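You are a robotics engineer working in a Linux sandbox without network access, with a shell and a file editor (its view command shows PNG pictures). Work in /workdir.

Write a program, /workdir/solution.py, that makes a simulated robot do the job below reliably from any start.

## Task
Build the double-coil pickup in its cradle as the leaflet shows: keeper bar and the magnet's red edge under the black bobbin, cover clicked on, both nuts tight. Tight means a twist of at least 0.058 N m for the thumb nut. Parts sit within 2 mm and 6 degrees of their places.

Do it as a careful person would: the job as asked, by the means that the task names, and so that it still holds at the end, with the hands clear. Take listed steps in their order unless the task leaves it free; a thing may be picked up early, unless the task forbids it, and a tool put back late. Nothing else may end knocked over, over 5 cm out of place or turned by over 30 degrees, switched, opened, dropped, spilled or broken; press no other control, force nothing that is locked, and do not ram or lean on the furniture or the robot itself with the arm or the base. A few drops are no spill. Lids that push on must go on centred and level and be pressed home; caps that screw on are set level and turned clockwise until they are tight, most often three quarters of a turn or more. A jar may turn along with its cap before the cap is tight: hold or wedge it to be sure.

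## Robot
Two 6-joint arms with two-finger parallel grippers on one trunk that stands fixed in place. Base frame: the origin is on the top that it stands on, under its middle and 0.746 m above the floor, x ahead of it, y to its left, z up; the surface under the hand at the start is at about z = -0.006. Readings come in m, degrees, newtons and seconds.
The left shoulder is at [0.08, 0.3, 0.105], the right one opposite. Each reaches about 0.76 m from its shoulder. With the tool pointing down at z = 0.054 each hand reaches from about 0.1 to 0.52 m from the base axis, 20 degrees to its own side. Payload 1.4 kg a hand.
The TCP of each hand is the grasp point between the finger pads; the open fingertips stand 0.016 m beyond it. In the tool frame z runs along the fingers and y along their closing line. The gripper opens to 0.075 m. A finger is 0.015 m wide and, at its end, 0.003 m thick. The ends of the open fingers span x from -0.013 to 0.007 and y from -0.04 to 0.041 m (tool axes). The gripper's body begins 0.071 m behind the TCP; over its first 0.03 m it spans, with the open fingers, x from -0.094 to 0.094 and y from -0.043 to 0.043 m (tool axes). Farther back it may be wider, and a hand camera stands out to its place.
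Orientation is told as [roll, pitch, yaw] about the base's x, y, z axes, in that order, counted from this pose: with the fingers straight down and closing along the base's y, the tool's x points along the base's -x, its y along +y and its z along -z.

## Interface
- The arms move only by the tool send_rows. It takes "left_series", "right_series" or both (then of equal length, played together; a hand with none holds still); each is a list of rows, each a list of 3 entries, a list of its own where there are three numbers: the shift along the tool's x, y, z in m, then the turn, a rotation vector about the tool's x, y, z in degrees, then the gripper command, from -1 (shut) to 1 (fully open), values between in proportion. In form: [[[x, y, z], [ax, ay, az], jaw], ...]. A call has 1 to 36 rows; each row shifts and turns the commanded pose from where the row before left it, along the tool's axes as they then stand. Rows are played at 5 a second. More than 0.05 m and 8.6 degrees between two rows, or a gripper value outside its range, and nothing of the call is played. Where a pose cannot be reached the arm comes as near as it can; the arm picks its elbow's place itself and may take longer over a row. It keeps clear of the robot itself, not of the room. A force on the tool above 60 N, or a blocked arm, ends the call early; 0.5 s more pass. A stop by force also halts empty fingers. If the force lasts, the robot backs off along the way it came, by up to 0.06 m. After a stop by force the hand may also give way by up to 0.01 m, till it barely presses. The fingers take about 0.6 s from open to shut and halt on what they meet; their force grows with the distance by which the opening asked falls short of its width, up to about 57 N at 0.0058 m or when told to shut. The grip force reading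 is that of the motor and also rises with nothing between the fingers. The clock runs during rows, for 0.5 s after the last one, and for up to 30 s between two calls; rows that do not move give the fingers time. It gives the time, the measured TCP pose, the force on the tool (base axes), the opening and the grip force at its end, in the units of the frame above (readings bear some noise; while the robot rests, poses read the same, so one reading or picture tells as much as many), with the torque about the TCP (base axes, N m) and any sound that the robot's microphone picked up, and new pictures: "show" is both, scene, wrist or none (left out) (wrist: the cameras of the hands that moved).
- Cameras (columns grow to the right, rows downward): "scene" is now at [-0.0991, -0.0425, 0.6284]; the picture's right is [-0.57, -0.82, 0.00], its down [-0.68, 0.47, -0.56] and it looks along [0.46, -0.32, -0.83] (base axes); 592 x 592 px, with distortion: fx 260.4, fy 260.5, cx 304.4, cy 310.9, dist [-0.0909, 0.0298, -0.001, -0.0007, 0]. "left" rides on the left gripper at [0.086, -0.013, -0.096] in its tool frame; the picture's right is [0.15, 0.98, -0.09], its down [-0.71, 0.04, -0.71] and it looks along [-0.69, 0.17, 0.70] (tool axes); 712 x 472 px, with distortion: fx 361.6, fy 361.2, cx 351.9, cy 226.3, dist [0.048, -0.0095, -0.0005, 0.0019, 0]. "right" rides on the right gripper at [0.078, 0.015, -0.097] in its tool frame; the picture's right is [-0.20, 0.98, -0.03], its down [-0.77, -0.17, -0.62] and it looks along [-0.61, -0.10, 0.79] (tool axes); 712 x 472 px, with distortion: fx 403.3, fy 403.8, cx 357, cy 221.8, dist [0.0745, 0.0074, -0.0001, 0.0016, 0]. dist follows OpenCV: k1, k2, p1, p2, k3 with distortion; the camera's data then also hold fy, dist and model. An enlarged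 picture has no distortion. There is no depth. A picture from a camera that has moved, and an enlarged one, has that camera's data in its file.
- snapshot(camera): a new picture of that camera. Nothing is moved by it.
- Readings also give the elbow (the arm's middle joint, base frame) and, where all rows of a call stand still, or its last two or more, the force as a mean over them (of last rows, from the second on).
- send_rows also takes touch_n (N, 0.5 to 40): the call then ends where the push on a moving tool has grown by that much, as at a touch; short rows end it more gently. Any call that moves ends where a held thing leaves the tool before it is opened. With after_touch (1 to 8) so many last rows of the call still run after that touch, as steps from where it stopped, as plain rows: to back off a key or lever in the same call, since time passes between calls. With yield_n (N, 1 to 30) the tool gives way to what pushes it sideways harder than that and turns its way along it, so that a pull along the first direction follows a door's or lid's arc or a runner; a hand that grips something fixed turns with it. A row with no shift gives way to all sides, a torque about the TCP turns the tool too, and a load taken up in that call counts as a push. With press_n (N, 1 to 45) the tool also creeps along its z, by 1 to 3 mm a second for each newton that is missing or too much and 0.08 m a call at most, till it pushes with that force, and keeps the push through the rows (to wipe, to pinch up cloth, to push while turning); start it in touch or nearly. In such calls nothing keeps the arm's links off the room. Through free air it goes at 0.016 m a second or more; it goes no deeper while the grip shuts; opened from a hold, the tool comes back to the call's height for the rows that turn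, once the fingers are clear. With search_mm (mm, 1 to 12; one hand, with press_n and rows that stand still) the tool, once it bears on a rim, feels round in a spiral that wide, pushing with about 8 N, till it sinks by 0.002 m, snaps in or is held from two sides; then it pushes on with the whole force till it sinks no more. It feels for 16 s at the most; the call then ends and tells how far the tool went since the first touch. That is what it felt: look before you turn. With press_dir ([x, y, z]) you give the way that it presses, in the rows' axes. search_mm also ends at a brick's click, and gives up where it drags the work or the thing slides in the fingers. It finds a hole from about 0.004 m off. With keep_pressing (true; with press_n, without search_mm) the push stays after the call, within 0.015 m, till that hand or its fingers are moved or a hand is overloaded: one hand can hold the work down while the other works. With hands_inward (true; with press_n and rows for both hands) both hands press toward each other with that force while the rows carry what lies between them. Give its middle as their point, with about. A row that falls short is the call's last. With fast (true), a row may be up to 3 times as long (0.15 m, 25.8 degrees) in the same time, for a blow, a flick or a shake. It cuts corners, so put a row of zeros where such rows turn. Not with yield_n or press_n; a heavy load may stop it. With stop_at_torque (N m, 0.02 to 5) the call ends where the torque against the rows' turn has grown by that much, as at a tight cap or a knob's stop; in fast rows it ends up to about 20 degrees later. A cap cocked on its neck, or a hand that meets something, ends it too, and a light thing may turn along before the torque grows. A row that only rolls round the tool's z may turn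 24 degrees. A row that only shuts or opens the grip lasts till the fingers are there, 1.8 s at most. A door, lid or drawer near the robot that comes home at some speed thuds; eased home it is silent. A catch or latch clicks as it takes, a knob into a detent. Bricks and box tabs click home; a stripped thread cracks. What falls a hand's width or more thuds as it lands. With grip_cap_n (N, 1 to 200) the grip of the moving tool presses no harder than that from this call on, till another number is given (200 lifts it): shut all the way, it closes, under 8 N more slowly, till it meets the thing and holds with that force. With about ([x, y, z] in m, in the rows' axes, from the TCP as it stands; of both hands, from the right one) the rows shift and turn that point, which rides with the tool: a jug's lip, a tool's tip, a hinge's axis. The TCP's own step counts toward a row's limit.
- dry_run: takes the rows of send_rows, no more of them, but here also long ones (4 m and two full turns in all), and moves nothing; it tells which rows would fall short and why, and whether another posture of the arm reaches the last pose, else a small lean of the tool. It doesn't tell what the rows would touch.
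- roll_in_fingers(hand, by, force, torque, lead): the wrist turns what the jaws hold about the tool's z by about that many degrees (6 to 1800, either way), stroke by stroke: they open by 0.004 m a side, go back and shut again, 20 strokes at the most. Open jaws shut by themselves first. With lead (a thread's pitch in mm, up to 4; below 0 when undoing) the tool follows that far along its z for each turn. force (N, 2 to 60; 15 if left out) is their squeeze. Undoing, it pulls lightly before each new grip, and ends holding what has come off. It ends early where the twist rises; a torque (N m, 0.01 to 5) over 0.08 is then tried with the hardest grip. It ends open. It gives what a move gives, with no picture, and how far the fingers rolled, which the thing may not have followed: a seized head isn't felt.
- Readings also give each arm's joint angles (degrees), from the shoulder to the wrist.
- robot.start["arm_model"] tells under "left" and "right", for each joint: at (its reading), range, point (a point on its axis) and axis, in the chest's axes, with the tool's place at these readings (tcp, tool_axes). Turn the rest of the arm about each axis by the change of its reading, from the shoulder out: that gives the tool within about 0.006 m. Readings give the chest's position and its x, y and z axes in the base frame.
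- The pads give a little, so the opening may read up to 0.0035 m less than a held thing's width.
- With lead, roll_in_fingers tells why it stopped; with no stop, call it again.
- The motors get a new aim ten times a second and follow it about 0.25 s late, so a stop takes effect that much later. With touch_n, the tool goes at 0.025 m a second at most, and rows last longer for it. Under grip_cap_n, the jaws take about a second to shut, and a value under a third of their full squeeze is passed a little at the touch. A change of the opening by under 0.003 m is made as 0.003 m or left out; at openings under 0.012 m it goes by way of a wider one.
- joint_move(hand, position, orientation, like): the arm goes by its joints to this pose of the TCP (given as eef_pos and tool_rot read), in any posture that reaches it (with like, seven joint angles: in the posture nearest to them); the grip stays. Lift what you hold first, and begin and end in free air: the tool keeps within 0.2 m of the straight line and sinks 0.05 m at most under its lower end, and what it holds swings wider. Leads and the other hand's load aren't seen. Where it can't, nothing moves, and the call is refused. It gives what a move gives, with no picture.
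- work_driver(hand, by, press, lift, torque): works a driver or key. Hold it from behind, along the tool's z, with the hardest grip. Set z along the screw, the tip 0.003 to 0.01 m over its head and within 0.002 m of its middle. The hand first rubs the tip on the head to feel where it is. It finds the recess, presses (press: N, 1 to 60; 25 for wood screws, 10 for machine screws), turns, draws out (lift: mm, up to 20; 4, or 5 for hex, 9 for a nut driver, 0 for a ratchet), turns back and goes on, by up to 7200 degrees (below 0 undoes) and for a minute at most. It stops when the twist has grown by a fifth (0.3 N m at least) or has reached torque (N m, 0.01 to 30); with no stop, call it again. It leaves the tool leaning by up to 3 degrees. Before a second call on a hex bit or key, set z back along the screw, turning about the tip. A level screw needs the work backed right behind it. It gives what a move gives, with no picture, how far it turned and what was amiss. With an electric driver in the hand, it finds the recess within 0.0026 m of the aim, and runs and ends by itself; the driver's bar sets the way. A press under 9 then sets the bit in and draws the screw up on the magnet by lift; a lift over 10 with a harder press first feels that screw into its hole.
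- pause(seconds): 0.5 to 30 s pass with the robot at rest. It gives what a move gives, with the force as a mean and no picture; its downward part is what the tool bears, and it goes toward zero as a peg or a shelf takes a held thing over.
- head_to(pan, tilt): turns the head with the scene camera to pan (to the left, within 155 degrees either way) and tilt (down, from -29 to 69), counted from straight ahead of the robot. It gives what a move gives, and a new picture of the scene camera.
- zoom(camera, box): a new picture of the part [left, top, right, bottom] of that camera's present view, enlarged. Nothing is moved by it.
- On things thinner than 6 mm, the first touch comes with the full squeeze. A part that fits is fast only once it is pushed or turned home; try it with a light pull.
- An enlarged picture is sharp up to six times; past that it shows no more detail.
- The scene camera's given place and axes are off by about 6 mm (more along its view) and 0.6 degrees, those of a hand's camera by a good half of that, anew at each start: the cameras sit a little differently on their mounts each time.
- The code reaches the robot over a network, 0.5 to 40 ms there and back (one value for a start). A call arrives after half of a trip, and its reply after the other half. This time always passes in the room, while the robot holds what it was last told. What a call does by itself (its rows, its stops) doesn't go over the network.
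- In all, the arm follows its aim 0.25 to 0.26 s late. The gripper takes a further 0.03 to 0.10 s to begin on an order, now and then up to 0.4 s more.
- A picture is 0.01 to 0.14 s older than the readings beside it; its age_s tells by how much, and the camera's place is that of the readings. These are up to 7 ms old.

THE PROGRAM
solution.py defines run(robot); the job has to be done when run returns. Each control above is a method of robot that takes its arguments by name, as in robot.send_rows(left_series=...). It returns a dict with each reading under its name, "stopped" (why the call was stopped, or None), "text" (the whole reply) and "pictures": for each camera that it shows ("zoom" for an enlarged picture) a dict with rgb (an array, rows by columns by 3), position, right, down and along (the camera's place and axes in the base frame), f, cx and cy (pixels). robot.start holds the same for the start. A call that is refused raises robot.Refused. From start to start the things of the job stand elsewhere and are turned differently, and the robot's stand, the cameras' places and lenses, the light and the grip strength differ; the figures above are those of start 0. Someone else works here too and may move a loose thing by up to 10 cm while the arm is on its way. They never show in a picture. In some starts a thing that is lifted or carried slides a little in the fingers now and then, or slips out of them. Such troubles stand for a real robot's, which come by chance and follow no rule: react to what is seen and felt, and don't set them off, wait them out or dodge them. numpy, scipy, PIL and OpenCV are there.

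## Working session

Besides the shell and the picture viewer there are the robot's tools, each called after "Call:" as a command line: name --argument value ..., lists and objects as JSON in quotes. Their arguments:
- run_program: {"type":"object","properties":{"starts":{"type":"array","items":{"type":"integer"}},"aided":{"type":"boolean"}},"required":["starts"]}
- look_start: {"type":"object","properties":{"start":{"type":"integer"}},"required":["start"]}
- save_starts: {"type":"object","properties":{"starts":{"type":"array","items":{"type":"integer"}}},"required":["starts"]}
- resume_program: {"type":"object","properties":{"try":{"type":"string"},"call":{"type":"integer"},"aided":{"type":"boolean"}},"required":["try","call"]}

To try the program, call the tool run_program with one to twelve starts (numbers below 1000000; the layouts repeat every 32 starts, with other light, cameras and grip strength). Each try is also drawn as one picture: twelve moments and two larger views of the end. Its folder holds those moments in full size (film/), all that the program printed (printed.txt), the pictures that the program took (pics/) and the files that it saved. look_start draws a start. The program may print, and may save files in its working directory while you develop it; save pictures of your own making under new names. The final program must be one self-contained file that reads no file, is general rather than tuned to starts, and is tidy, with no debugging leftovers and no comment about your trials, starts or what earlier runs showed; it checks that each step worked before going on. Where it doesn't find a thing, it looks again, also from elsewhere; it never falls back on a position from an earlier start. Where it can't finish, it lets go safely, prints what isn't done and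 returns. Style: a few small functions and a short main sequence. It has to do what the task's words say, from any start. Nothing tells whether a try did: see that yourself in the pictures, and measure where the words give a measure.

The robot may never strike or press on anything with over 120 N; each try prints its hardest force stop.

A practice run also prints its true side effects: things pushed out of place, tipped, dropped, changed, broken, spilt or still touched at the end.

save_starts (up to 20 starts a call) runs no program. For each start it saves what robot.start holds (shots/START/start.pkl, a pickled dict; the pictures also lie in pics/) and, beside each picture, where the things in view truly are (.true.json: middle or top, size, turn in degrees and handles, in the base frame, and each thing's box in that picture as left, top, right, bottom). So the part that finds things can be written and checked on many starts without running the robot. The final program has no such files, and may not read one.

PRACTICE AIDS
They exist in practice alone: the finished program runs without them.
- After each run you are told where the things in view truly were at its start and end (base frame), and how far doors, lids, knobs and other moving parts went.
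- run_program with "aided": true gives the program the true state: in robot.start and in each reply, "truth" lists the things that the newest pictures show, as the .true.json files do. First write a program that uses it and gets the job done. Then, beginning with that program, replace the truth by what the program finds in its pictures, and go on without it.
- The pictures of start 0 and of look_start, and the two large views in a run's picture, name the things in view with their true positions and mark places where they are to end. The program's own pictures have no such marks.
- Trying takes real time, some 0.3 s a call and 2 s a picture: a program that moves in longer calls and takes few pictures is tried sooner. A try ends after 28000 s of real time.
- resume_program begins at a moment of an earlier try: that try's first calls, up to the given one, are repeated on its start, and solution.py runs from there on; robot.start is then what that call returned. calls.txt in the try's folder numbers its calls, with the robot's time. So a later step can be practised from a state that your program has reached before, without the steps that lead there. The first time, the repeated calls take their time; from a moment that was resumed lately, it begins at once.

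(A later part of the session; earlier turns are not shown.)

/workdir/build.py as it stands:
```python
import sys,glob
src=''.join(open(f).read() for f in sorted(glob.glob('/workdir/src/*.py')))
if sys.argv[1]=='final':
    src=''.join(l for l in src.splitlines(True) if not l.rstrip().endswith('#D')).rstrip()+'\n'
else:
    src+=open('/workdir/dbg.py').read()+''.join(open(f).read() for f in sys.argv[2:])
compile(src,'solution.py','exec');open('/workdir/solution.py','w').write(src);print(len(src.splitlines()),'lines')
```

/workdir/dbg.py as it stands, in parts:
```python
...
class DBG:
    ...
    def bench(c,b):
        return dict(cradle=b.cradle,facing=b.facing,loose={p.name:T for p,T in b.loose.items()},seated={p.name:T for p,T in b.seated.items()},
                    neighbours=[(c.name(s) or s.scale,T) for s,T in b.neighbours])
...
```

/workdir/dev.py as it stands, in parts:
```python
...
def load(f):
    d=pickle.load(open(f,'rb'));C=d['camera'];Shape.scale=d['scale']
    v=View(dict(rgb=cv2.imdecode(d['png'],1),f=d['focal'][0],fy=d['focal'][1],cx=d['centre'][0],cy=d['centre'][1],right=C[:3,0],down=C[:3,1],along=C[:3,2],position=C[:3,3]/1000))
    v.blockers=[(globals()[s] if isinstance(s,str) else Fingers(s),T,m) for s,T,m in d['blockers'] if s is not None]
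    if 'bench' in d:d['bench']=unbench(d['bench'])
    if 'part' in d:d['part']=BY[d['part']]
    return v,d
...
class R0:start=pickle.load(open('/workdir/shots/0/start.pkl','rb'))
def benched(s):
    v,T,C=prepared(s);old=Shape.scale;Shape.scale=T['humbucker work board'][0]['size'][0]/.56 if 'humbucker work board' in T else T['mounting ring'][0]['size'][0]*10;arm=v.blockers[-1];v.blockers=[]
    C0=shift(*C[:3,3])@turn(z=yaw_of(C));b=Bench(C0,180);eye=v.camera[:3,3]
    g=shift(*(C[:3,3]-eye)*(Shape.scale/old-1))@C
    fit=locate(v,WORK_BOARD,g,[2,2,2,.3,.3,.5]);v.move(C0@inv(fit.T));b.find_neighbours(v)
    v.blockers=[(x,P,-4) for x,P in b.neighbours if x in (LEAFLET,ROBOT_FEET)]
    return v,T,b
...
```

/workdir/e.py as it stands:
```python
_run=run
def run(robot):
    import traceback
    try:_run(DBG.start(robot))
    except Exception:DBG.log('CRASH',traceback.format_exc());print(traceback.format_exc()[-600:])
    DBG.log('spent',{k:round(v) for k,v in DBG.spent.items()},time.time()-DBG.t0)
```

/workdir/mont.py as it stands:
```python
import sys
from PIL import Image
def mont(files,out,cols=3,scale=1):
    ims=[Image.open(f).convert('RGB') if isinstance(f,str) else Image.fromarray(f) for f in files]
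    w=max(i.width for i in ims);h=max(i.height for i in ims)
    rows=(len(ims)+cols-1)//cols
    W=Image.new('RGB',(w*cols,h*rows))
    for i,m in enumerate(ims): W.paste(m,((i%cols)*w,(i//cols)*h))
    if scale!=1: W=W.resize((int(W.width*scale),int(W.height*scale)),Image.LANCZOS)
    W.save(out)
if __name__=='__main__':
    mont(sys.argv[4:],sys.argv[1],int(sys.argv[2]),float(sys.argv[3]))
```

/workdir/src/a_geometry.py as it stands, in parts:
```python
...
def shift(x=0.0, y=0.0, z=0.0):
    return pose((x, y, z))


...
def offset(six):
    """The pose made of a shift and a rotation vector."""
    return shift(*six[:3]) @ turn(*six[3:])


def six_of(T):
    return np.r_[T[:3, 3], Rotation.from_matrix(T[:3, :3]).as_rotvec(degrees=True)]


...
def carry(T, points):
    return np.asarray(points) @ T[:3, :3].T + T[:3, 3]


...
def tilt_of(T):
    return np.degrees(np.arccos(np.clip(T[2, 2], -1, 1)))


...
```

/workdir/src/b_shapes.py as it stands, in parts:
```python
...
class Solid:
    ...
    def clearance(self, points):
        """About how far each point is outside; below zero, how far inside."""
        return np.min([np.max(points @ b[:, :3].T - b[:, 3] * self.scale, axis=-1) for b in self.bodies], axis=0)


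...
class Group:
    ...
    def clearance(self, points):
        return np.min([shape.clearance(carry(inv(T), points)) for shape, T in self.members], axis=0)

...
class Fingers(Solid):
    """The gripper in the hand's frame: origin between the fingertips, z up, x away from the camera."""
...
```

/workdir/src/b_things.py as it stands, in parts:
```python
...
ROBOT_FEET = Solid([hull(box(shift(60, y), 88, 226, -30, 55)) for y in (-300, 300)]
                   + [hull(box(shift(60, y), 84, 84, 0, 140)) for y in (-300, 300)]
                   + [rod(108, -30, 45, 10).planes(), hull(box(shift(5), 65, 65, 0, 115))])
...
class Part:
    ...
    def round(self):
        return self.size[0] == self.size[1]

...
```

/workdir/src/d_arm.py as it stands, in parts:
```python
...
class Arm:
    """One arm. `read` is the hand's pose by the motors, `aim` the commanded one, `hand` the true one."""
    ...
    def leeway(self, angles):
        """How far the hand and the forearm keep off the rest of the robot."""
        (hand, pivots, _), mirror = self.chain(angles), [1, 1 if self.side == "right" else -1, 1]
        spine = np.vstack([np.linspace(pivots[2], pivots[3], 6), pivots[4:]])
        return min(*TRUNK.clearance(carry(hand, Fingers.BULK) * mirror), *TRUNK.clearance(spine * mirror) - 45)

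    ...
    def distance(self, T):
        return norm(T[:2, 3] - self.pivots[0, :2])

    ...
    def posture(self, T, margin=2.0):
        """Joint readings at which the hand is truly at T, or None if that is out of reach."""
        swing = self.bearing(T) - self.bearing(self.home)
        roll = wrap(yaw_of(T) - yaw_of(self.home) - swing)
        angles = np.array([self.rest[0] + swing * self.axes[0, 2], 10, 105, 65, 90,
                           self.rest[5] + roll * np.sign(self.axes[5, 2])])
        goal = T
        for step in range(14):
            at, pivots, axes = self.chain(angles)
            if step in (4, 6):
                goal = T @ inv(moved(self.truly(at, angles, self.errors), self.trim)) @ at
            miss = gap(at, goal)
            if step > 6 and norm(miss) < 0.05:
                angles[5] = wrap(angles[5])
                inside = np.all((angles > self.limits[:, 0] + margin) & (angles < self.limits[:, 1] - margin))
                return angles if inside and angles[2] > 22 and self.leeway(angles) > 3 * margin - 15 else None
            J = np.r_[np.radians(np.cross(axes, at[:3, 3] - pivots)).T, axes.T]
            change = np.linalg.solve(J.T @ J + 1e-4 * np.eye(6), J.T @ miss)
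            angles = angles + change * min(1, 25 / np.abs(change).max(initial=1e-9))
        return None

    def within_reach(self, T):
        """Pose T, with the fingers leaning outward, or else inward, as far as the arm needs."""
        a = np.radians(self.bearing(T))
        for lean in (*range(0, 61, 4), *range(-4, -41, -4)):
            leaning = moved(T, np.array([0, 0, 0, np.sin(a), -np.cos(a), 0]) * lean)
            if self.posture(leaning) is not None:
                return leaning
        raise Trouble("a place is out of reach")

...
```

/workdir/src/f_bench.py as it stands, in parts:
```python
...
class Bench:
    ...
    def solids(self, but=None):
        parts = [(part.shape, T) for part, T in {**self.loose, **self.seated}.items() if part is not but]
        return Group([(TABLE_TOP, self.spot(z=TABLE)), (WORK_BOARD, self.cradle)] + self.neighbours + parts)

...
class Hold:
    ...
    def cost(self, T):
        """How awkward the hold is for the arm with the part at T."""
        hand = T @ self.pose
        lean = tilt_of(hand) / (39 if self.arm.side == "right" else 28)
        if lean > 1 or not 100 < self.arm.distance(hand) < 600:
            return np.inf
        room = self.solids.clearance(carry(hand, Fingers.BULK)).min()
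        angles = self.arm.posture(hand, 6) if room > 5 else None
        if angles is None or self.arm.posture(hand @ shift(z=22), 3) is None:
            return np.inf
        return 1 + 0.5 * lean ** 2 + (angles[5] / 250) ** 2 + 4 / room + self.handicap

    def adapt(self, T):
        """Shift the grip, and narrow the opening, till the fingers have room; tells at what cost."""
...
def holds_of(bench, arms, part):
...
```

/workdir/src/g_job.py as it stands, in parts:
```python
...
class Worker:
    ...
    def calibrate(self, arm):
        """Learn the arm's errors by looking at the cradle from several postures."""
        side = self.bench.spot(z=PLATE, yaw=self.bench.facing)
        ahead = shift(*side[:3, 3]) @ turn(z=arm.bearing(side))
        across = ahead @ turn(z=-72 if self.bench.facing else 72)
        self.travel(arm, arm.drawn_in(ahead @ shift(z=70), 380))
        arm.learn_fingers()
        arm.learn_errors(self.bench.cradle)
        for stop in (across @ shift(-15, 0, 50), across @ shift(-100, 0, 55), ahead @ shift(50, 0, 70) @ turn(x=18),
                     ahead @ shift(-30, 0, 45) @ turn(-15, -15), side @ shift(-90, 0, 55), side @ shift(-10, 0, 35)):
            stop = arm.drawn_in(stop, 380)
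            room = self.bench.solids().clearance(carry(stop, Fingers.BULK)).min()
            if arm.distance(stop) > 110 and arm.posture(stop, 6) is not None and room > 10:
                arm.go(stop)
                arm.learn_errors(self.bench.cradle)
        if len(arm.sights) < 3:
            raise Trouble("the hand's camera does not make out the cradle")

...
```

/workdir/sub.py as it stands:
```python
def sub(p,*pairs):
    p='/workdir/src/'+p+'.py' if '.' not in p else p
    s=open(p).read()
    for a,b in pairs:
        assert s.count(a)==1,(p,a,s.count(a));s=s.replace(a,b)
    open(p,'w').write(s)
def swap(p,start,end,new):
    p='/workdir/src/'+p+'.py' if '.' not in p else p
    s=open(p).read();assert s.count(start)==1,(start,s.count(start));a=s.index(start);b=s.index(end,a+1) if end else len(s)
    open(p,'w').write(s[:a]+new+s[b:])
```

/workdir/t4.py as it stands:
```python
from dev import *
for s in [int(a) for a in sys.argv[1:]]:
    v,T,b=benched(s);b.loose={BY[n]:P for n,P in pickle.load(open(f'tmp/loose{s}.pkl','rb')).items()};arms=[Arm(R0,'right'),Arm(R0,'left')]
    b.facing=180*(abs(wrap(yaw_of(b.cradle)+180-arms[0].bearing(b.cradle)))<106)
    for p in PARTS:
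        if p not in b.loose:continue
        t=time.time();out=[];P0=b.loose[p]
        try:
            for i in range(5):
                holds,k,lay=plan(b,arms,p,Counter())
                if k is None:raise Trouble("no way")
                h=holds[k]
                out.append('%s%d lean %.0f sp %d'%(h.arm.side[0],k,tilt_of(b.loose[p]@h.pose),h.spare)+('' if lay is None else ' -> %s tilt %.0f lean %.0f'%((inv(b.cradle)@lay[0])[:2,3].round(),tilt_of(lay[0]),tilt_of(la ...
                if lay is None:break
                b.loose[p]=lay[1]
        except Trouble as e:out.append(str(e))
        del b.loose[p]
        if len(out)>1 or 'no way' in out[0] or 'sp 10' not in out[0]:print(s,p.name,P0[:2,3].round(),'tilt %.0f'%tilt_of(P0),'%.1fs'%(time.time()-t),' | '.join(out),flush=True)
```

```bash
cd /workdir && cat > t7.py <<'E'
from dev import *
v,d=load(sys.argv[1]);b=d['bench'];p=d['part'];arms=[Arm(R0,'right'),Arm(R0,'left')]
if len(sys.argv)>2:b.neighbours[-1]=(ROBOT_FEET,offset(np.array(eval(sys.argv[2]))))
T=b.loose[p];print(six_of(T).round())
for k,h in enumerate(holds_of(b,arms,p)):
    hand=T@h.pose;lean=tilt_of(hand)
    if lean>39:continue
    room=h.solids.clearance(carry(hand,Fingers.BULK));q=h.arm.posture(hand,-10)
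    if q is None or room.min()<-5:continue
    print('  ',k,h.arm.side,'lean %.0f room %.0f'%(lean,room.min()),Fingers.BULK[room.argmin()],'lee %.0f'%h.arm.leeway(q),q.round(),'skin %.0f'%h.solids.clearance(carry(hand,Fingers(min(75,h.width+10)).skin)).min(),'%.1f %.1f'%(h.cost(T),h.adapt(T)))
E
python3 t7.py runs/035_start158/dbg/0254_hover.pkl "[-5.8,-3.5,-4.9,0,0,-.3]" | sed 's/  */ /g'; ./P <<'E'
from dev import *
v,T,b=benched(62);print(six_of(b.neighbours[-1][1]))
E
```

```text
[ 13. 145. -9. -0. -0. 39.]
 5 right lean 18 room 0 [-95. -25. 88.] lee -21 [ 95. 48. 61. 81. 76. -125.] skin 1 inf inf
 11 right lean 14 room -0 [85. 66. 80.] lee -38 [ 99. 28. 100. 40. 84. -119.] skin -10 inf inf
 65 left lean 1 room 11 [85. 66. 80.] lee -9 [115. -10. 140. 50. 91. -27.] skin 6 inf inf
 67 left lean 18 room -2 [85. 66. 80.] lee -19 [120. 9. 128. 59. 97. -20.] skin 2 inf inf
 69 left lean 18 room 0 [-95. -25. 88.] lee 11 [105. -28. 151. 43. 80. -36.] skin 1 inf inf
 75 left lean 14 room -0 [85. 66. 80.] lee -36 [105. -0. 136. 53. 79. -37.] skin -10 inf inf
 77 left lean 14 room 2 [-105. -25. 130.] lee -4 [126. -12. 146. 42. 104. -16.] skin -10 inf inf
 107 left lean 1 room 8 [ 85. -66. 80.] lee -7 [ 96. -12. 142. 50. 91. 45.] skin -1 inf inf
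 108 left lean 18 room -4 [ 45. -45. 34.] lee 17 [145. -24. 156. 49. 108. -87.] skin -15 inf inf
 109 left lean 18 room 18 [-8. 16.5 80. ] lee 8 [111. -25. 150. 46. 106. 59.] skin -10 2.5 inf
 110 left lean 36 room -4 [ 40. -66. 80.] lee 17 [162. -7. 157. 45. 124. -65.] skin -15 inf inf
 111 left lean 36 room 4 [-8. 49.5 80. ] lee 27 [132. -28. 154. 48. 126. 79.] skin -20 inf inf
[-3.28 -0.63 -1.37  0.01 -0.   -0.54]
```

```bash
cd /workdir && ./P <<'E'
from sub import *
sub('d_arm',('self.leeway(angles) > 3 * margin - 15','self.leeway(angles) > margin / 2 - 2'),
('''    def within_reach(self, T):''','''    def room(self, T, solids):
        """How far the hand at T keeps off the solids and the robot; far below zero if it cannot get there."""
        room = solids.clearance(carry(T, Fingers.BULK)).min()
        angles = self.posture(T, 6) if room > -5 and 100 < self.distance(T) < 600 else None
        return -np.inf if angles is None else min(room, self.leeway(angles))

    def within_reach(self, T):'''))
sub('f_bench',('''        if lean > 1 or not 100 < self.arm.distance(hand) < 600:
            return np.inf
        room = self.solids.clearance(carry(hand, Fingers.BULK)).min()
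        angles = self.arm.posture(hand, 6) if room > 5 else None
        if angles is None or self.arm.posture(hand @ shift(z=22), 3) is None:
            return np.inf
        return 1 + 0.5 * lean ** 2 + (angles[5] / 250) ** 2 + 4 / room + self.handicap
''','''        room = self.arm.room(hand, self.solids) if lean < 1 else -np.inf
        angles = self.arm.posture(hand @ shift(z=22), 3) if np.isfinite(room) else None
        if angles is None:
            return np.inf
        return 1 + 0.5 * lean ** 2 + (angles[5] / 250) ** 2 + 200 / (room + 10) ** 2 + self.handicap
'''))
sub('g_job',('''            room = self.bench.solids().clearance(carry(stop, Fingers.BULK)).min()
            if arm.distance(stop) > 110 and arm.posture(stop, 6) is not None and room > 10:
''','''            if arm.room(stop, self.bench.solids()) > 8:
'''))
E
python3 t4.py 62 33 56; python3 build.py dev e.py
```

```text
62 black bobbin [216. 150.] tilt 0 18.8s r2 lean 18 sp 10 -> [-133. -153.] tilt 18 lean 25 | r0 lean 0 sp 10
62 cream bobbin [ 14. 150.] tilt 0 17.7s l69 lean 18 sp 10 -> [-132. -153.] tilt 18 lean 25 | r0 lean 0 sp 10
56 black bobbin [377. 141.] tilt 25 27.2s r6 lean 24 sp 10 -> [-152. -152.] tilt 0 lean 36 | r0 lean 0 sp 10
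56 cream bobbin [261. 144.] tilt 90 57.1s r16 lean 18 sp 4 -> [-152. -157.] tilt 90 lean 18 | r51 lean 18 sp 10 -> [-150. -149.] tilt 36 lean 36 | r1 lean 0 sp 10
1698 lines
```

Call:
run_program --starts '[190,142,85,92]' --aided true

```text
start 190: the program ran to its end; ended at 1504 s after 862 calls; force stops 0; side effects: none; picture: runs/037_start190/film.png
truly, at the start (base frame, m): maple spacer middle [0.252, 0.06, 0.014], turned 93.0 degrees; steel keeper bar middle [0.206, 0.056, 0.014], turned -72.0 degrees; bar magnet middle [0.308, 0.078, 0.014], turned -51.0 degrees; black bobbin middle [0.215, 0.152, 0.012], turned -68.0 degrees; cream bobbin middle [0.013, 0.15, -0.001], turned 40.0 degrees; mounting ring middle [0.262, -0.193, 0.015], turned -70.0 degrees; pickup cover middle [0.129, -0.084, 0.001], turned 87.0 degrees; thumb nut middle [0.339, -0.275, 0.018], turned 132.0 degrees; thumb nut middle [0.38, -0.267, 0.018], turned 69.0 degrees; cream dome knob middle [0.25, 0.323, 0.021], turned -80.0 degrees; black dome knob middle [0.241, 0.375, 0.021], turned -80.0 degrees; control plate leaflet middle [0.426, 0.57, 0.116], turned -80.0 degrees; pickup base plate middle [0.279, -0.055, 0.029], turned -80.0 degrees; red t-shirt middle [0.638, -0.436, 0.041], its own corners (two of the hem, then the upper outer ends) [[0.547, -0.46, 0.001], [0.645, -0.415, -0.002], [0.582, -0.577, 0.009], [0.559, -0.389, -0.002]], the middle of its top edge [0.753, -0.448, 0.001], 12% lying open; humbucker work board middle [0.279, -0.055, 0.008], turned -80.0 degrees; double-coil pickup leaflet middle [0.496, 0.016, 0.116], turned -78.0 degrees
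truly, at the end (base frame, m): black bobbin middle [0.287, -0.054, 0.032], turned -80.0 degrees; cream bobbin middle [0.27, -0.057, 0.032], turned -80.0 degrees; mounting ring middle [0.279, -0.055, 0.034], turned 100.0 degrees; pickup cover middle [0.279, -0.055, 0.032], turned 100.0 degrees; thumb nut middle [0.272, -0.016, 0.041], turned -70.0 degrees; thumb nut middle [0.286, -0.095, 0.041], turned -158.0 degrees; black dome knob middle [0.241, 0.375, 0.021], turned -80.0 degrees; cream dome knob middle [0.25, 0.323, 0.021], turned -80.0 degrees; small black ring nut middle [0.166, 0.34, 0.016], turned -80.0 degrees; small silver ring nut middle [0.175, 0.292, 0.016], turned -80.0 degrees; alloy jig middle [0.176, 0.526, 0.015], turned -80.0 degrees; control plate work board middle [0.176, 0.526, 0.006], turned -80.0 degrees; control plate leaflet middle [0.426, 0.57, 0.116], turned -80.0 degrees; folded red t-shirt middle [0.226, -0.536, 0.023], turned -79.0 degrees; folded red t-shirt middle [0.242, -0.528, 0.002], turned -81.0 degrees

start 142: the program ran to its end; ended at 1410 s after 790 calls; force stops 0; side effects: none; picture: runs/037_start142/film.png
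truly, at the start (base frame, m): maple spacer middle [0.211, 0.043, 0.017], turned 93.0 degrees; steel keeper bar middle [0.258, 0.054, 0.017], turned -81.0 degrees; bar magnet middle [0.312, 0.061, 0.017], turned -88.0 degrees; black bobbin middle [0.14, 0.124, 0.001], turned -96.0 degrees; cream bobbin middle [0.23, 0.197, 0.014], turned 11.0 degrees; mounting ring middle [0.268, -0.201, 0.018], turned 121.0 degrees; pickup cover middle [0.173, -0.229, 0.003], turned 15.0 degrees; thumb nut middle [0.343, -0.289, 0.02], turned 131.0 degrees; thumb nut middle [0.384, -0.282, 0.02], turned 101.0 degrees; cream dome knob middle [0.266, 0.306, 0.025], turned -81.0 degrees; black dome knob middle [0.257, 0.36, 0.025], turned -81.0 degrees; double-coil pickup leaflet middle [0.538, -0.08, 0.119], turned -81.0 degrees; control plate leaflet middle [0.443, 0.558, 0.119], turned -81.0 degrees; pickup base plate middle [0.286, -0.065, 0.032], turned -81.0 degrees; humbucker work board middle [0.286, -0.065, 0.01], turned -81.0 degrees; red t-shirt middle [0.638, -0.452, 0.043], its own corners (two of the hem, then the upper outer ends) [[0.547, -0.475, 0.004], [0.645, -0.431, 0.001], [0.579, -0.592, 0.011], [0.56, -0.404, 0.0]], the middle of its top edge [0.752, -0.466, 0.004], 12% lying open
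truly, at the end (base frame, m): black bobbin middle [0.293, -0.063, 0.035], turned -81.0 degrees; cream bobbin middle [0.276, -0.066, 0.035], turned 99.0 degrees; mounting ring middle [0.285, -0.064, 0.036], turned -81.0 degrees; pickup cover middle [0.285, -0.065, 0.034], turned 99.0 degrees; thumb nut middle [0.278, -0.025, 0.044], turned -83.0 degrees; thumb nut middle [0.292, -0.105, 0.044], turned -171.0 degrees; black dome knob middle [0.257, 0.36, 0.025], turned -81.0 degrees; cream dome knob middle [0.266, 0.306, 0.025], turned -81.0 degrees; large ring nut middle [0.17, 0.375, 0.019], turned -81.0 degrees; small black ring nut middle [0.179, 0.325, 0.019], turned -81.0 degrees; small silver ring nut middle [0.187, 0.275, 0.019], turned -81.0 degrees; alloy jig middle [0.192, 0.518, 0.018], turned -81.0 degrees; control plate work board middle [0.192, 0.518, 0.009], turned -81.0 degrees; control plate leaflet middle [0.443, 0.558, 0.119], turned -81.0 degrees; folded red t-shirt middle [0.224, -0.545, 0.025], turned -80.0 degrees; folded red t-shirt middle [0.24, -0.537, 0.004], turned -82.0 degrees

start 85: the program ran to its end; ended at 1288 s after 756 calls; force stops 0; side effects: none; picture: runs/037_start85/film.png
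truly, at the start (base frame, m): maple spacer middle [0.274, 0.035, 0.023], turned 72.0 degrees; steel keeper bar middle [0.221, 0.035, 0.023], turned -83.0 degrees; bar magnet middle [0.331, 0.037, 0.023], turned -88.0 degrees; black bobbin middle [0.138, 0.174, 0.005], turned 92.0 degrees; cream bobbin middle [0.304, 0.188, 0.02], turned -92.0 degrees; mounting ring middle [0.229, -0.25, 0.024], turned 96.0 degrees; pickup cover middle [0.131, -0.138, 0.008], turned 66.0 degrees; thumb nut middle [0.299, -0.351, 0.027], turned -54.0 degrees; thumb nut middle [0.345, -0.351, 0.027], turned -167.0 degrees; cream dome knob middle [0.32, 0.275, 0.028], turned -91.0 degrees; black dome knob middle [0.321, 0.328, 0.028], turned -91.0 degrees; small black ring nut middle [0.239, 0.308, 0.022], turned -91.0 degrees; small silver ring nut middle [0.238, 0.258, 0.022], turned -91.0 degrees; large ring nut middle [0.239, 0.358, 0.022], turned -91.0 degrees; double-coil pickup leaflet middle [0.524, -0.132, 0.13], turned -92.0 degrees; control plate leaflet middle [0.537, 0.49, 0.13], turned -91.0 degrees
truly, at the end (base frame, m): black bobbin middle [0.288, -0.098, 0.043], turned 89.0 degrees; cream bobbin middle [0.268, -0.098, 0.043], turned -91.0 degrees; mounting ring middle [0.278, -0.098, 0.044], turned 89.0 degrees; pickup cover middle [0.278, -0.098, 0.042], turned 89.0 degrees; thumb nut middle [0.279, -0.053, 0.052], turned 152.0 degrees; thumb nut middle [0.277, -0.143, 0.052], turned 23.0 degrees; large ring nut middle [0.239, 0.358, 0.022], turned -91.0 degrees; small black ring nut middle [0.239, 0.308, 0.022], turned -91.0 degrees; black dome knob middle [0.321, 0.328, 0.028], turned -91.0 degrees; alloy jig middle [0.284, 0.492, 0.022], turned -91.0 degrees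; control plate work board middle [0.284, 0.492, 0.013], turned -91.0 degrees; cream dome knob middle [0.32, 0.275, 0.028], turned -91.0 degrees; small silver ring nut middle [0.238, 0.258, 0.022], turned -91.0 degrees; control plate leaflet middle [0.537, 0.49, 0.13], turned -91.0 degrees; brass control plate middle [0.334, 0.682, 0.02], turned -91.0 degrees; folded red t-shirt middle [0.137, -0.561, 0.029], turned -89.0 degrees

start 92: the program ran to its end; ended at 1252 s after 746 calls; force stops 0; side effects: none; picture: runs/037_start92/film.png
truly, at the start (base frame, m): maple spacer middle [0.292, 0.007, 0.019], turned 105.0 degrees; steel keeper bar middle [0.236, -0.002, 0.019], turned 91.0 degrees; bar magnet middle [0.36, 0.007, 0.019], turned -100.0 degrees; black bobbin middle [0.389, 0.081, 0.016], turned -44.0 degrees; cream bobbin middle [0.243, 0.108, 0.016], turned -90.0 degrees; mounting ring middle [0.262, -0.288, 0.02], turned 72.0 degrees; pickup cover middle [0.153, -0.05, 0.004], turned 81.0 degrees; thumb nut middle [0.335, -0.396, 0.023], turned 99.0 degrees; thumb nut middle [0.383, -0.395, 0.023], turned -134.0 degrees; black dome knob middle [0.333, 0.291, 0.023], turned -89.0 degrees; cream dome knob middle [0.335, 0.238, 0.023], turned -89.0 degrees; small black ring nut middle [0.253, 0.268, 0.018], turned -89.0 degrees; large ring nut middle [0.252, 0.318, 0.018], turned -89.0 degrees; small silver ring nut middle [0.254, 0.219, 0.018], turned -89.0 degrees; double-coil pickup leaflet middle [0.56, -0.187, 0.12], turned -94.0 degrees; pickup base plate middle [0.305, -0.137, 0.036], turned -89.0 degrees
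truly, at the end (base frame, m): black bobbin middle [0.315, -0.137, 0.04], turned 91.0 degrees; cream bobbin middle [0.295, -0.137, 0.04], turned -89.0 degrees; mounting ring middle [0.305, -0.137, 0.041], turned 90.0 degrees; pickup cover middle [0.305, -0.137, 0.039], turned 91.0 degrees; thumb nut middle [0.305, -0.091, 0.049], turned 171.0 degrees; thumb nut middle [0.306, -0.183, 0.049], turned -94.0 degrees; large ring nut middle [0.252, 0.318, 0.018], turned -89.0 degrees; alloy jig middle [0.291, 0.452, 0.017], turned -89.0 degrees; control plate work board middle [0.291, 0.452, 0.008], turned -89.0 degrees; black dome knob middle [0.333, 0.291, 0.023], turned -89.0 degrees; small black ring nut middle [0.253, 0.268, 0.018], turned -89.0 degrees; cream dome knob middle [0.335, 0.238, 0.023], turned -89.0 degrees; small silver ring nut middle [0.254, 0.219, 0.018], turned -89.0 degrees; brass control plate middle [0.335, 0.643, 0.016], turned -89.0 degrees; control plate leaflet middle [0.545, 0.458, 0.12], turned -89.0 degrees; folded red t-shirt middle [0.18, -0.604, 0.024], turned -87.0 degrees
```

```bash
cd /workdir; ./Q 190 142 85 92; wc -l src/*
```

```text
== 190
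132 SLID 0.65 0.89 [-2.12 -0.02 0.71 0.05 -1.61 0.29]
232 left hand out of reach, approached as far as the arm can: row 14 (row 14: the arm would meet the robot's body; 
232 TROUBLE the arm fell short
261 TROUBLE the fingers do not get down to the cream
303 left hand out of reach, approached as far as the arm can: row 10 (row 10: the arm would meet the robot's body; 
303 TROUBLE the arm fell short
322 laid [-0.1 0.1 4.3 -0.2 0.1 -0] 4.53
838 held thing left the tool
846 held thing left the tool
853 held thing left the tool
2 2 3 2 2 2 2 3 2 2 2  inspect: .8 .96 .97 .91 .86 .86 .79 .85 .74 .78 .77 .74 .7 .79 
hover: .78 .76 .99 .83 .88 .89 .91 .79 .93 .77 .89 .87 .83 .75 .91 
== 142
159 pressed 5.9 False
670 held thing left the tool
676 held thing left the tool
682 held thing left the tool
689 held thing left the tool
775 held thing left the tool
781 held thing left the tool
2 2 2 2 2 2 2 2 2 3 2  inspect: .87 .96 .71 .91 .9 .84 .86 .8 .86 .73 .8 .86 .74 .69 .83 
hover: .72 .78 .94 .85 .95 .33 .81 .85 .75 .71 .87 .88 .84 .77 .83 
== 85
165 SLID 0.7 0.88 [-1.34 0.13 0.34 0 -1.37 0.07]
664 held thing left the tool
673 held thing left the tool
735 held thing left the tool
740 held thing left the tool
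747 held thing left the tool
2 2 6 2 2 2 2 2 2 3 2  inspect: .89 .94 .97 .94 .85 .85 .84 .85 .7 .8 .82 .74 .72 .77 
hover: .8 .76 .89 .77 .92 .81 .87 .79 .9 .88 .88 .8 .81 
== 92
283 pressed 7.32 False
2 2 5 2 2 2 2 2 2 2 2  inspect: .8 .96 .73 .81 .75 .76 .7 .74 .77 .72 .73 .79 .65 .72 .74 
hover: .77 .66 .87 .72 .84 .77 .75 .82 .81 .84 .75 .81 
   87 src/a_geometry.py
  164 src/b_shapes.py
  102 src/b_things.py
  183 src/c_vision.py
  276 src/d_arm.py
   90 src/e_search.py
  262 src/f_bench.py
  254 src/g_job.py
  199 src/h_build.py
   18 src/i_run.py
 1635 total
```

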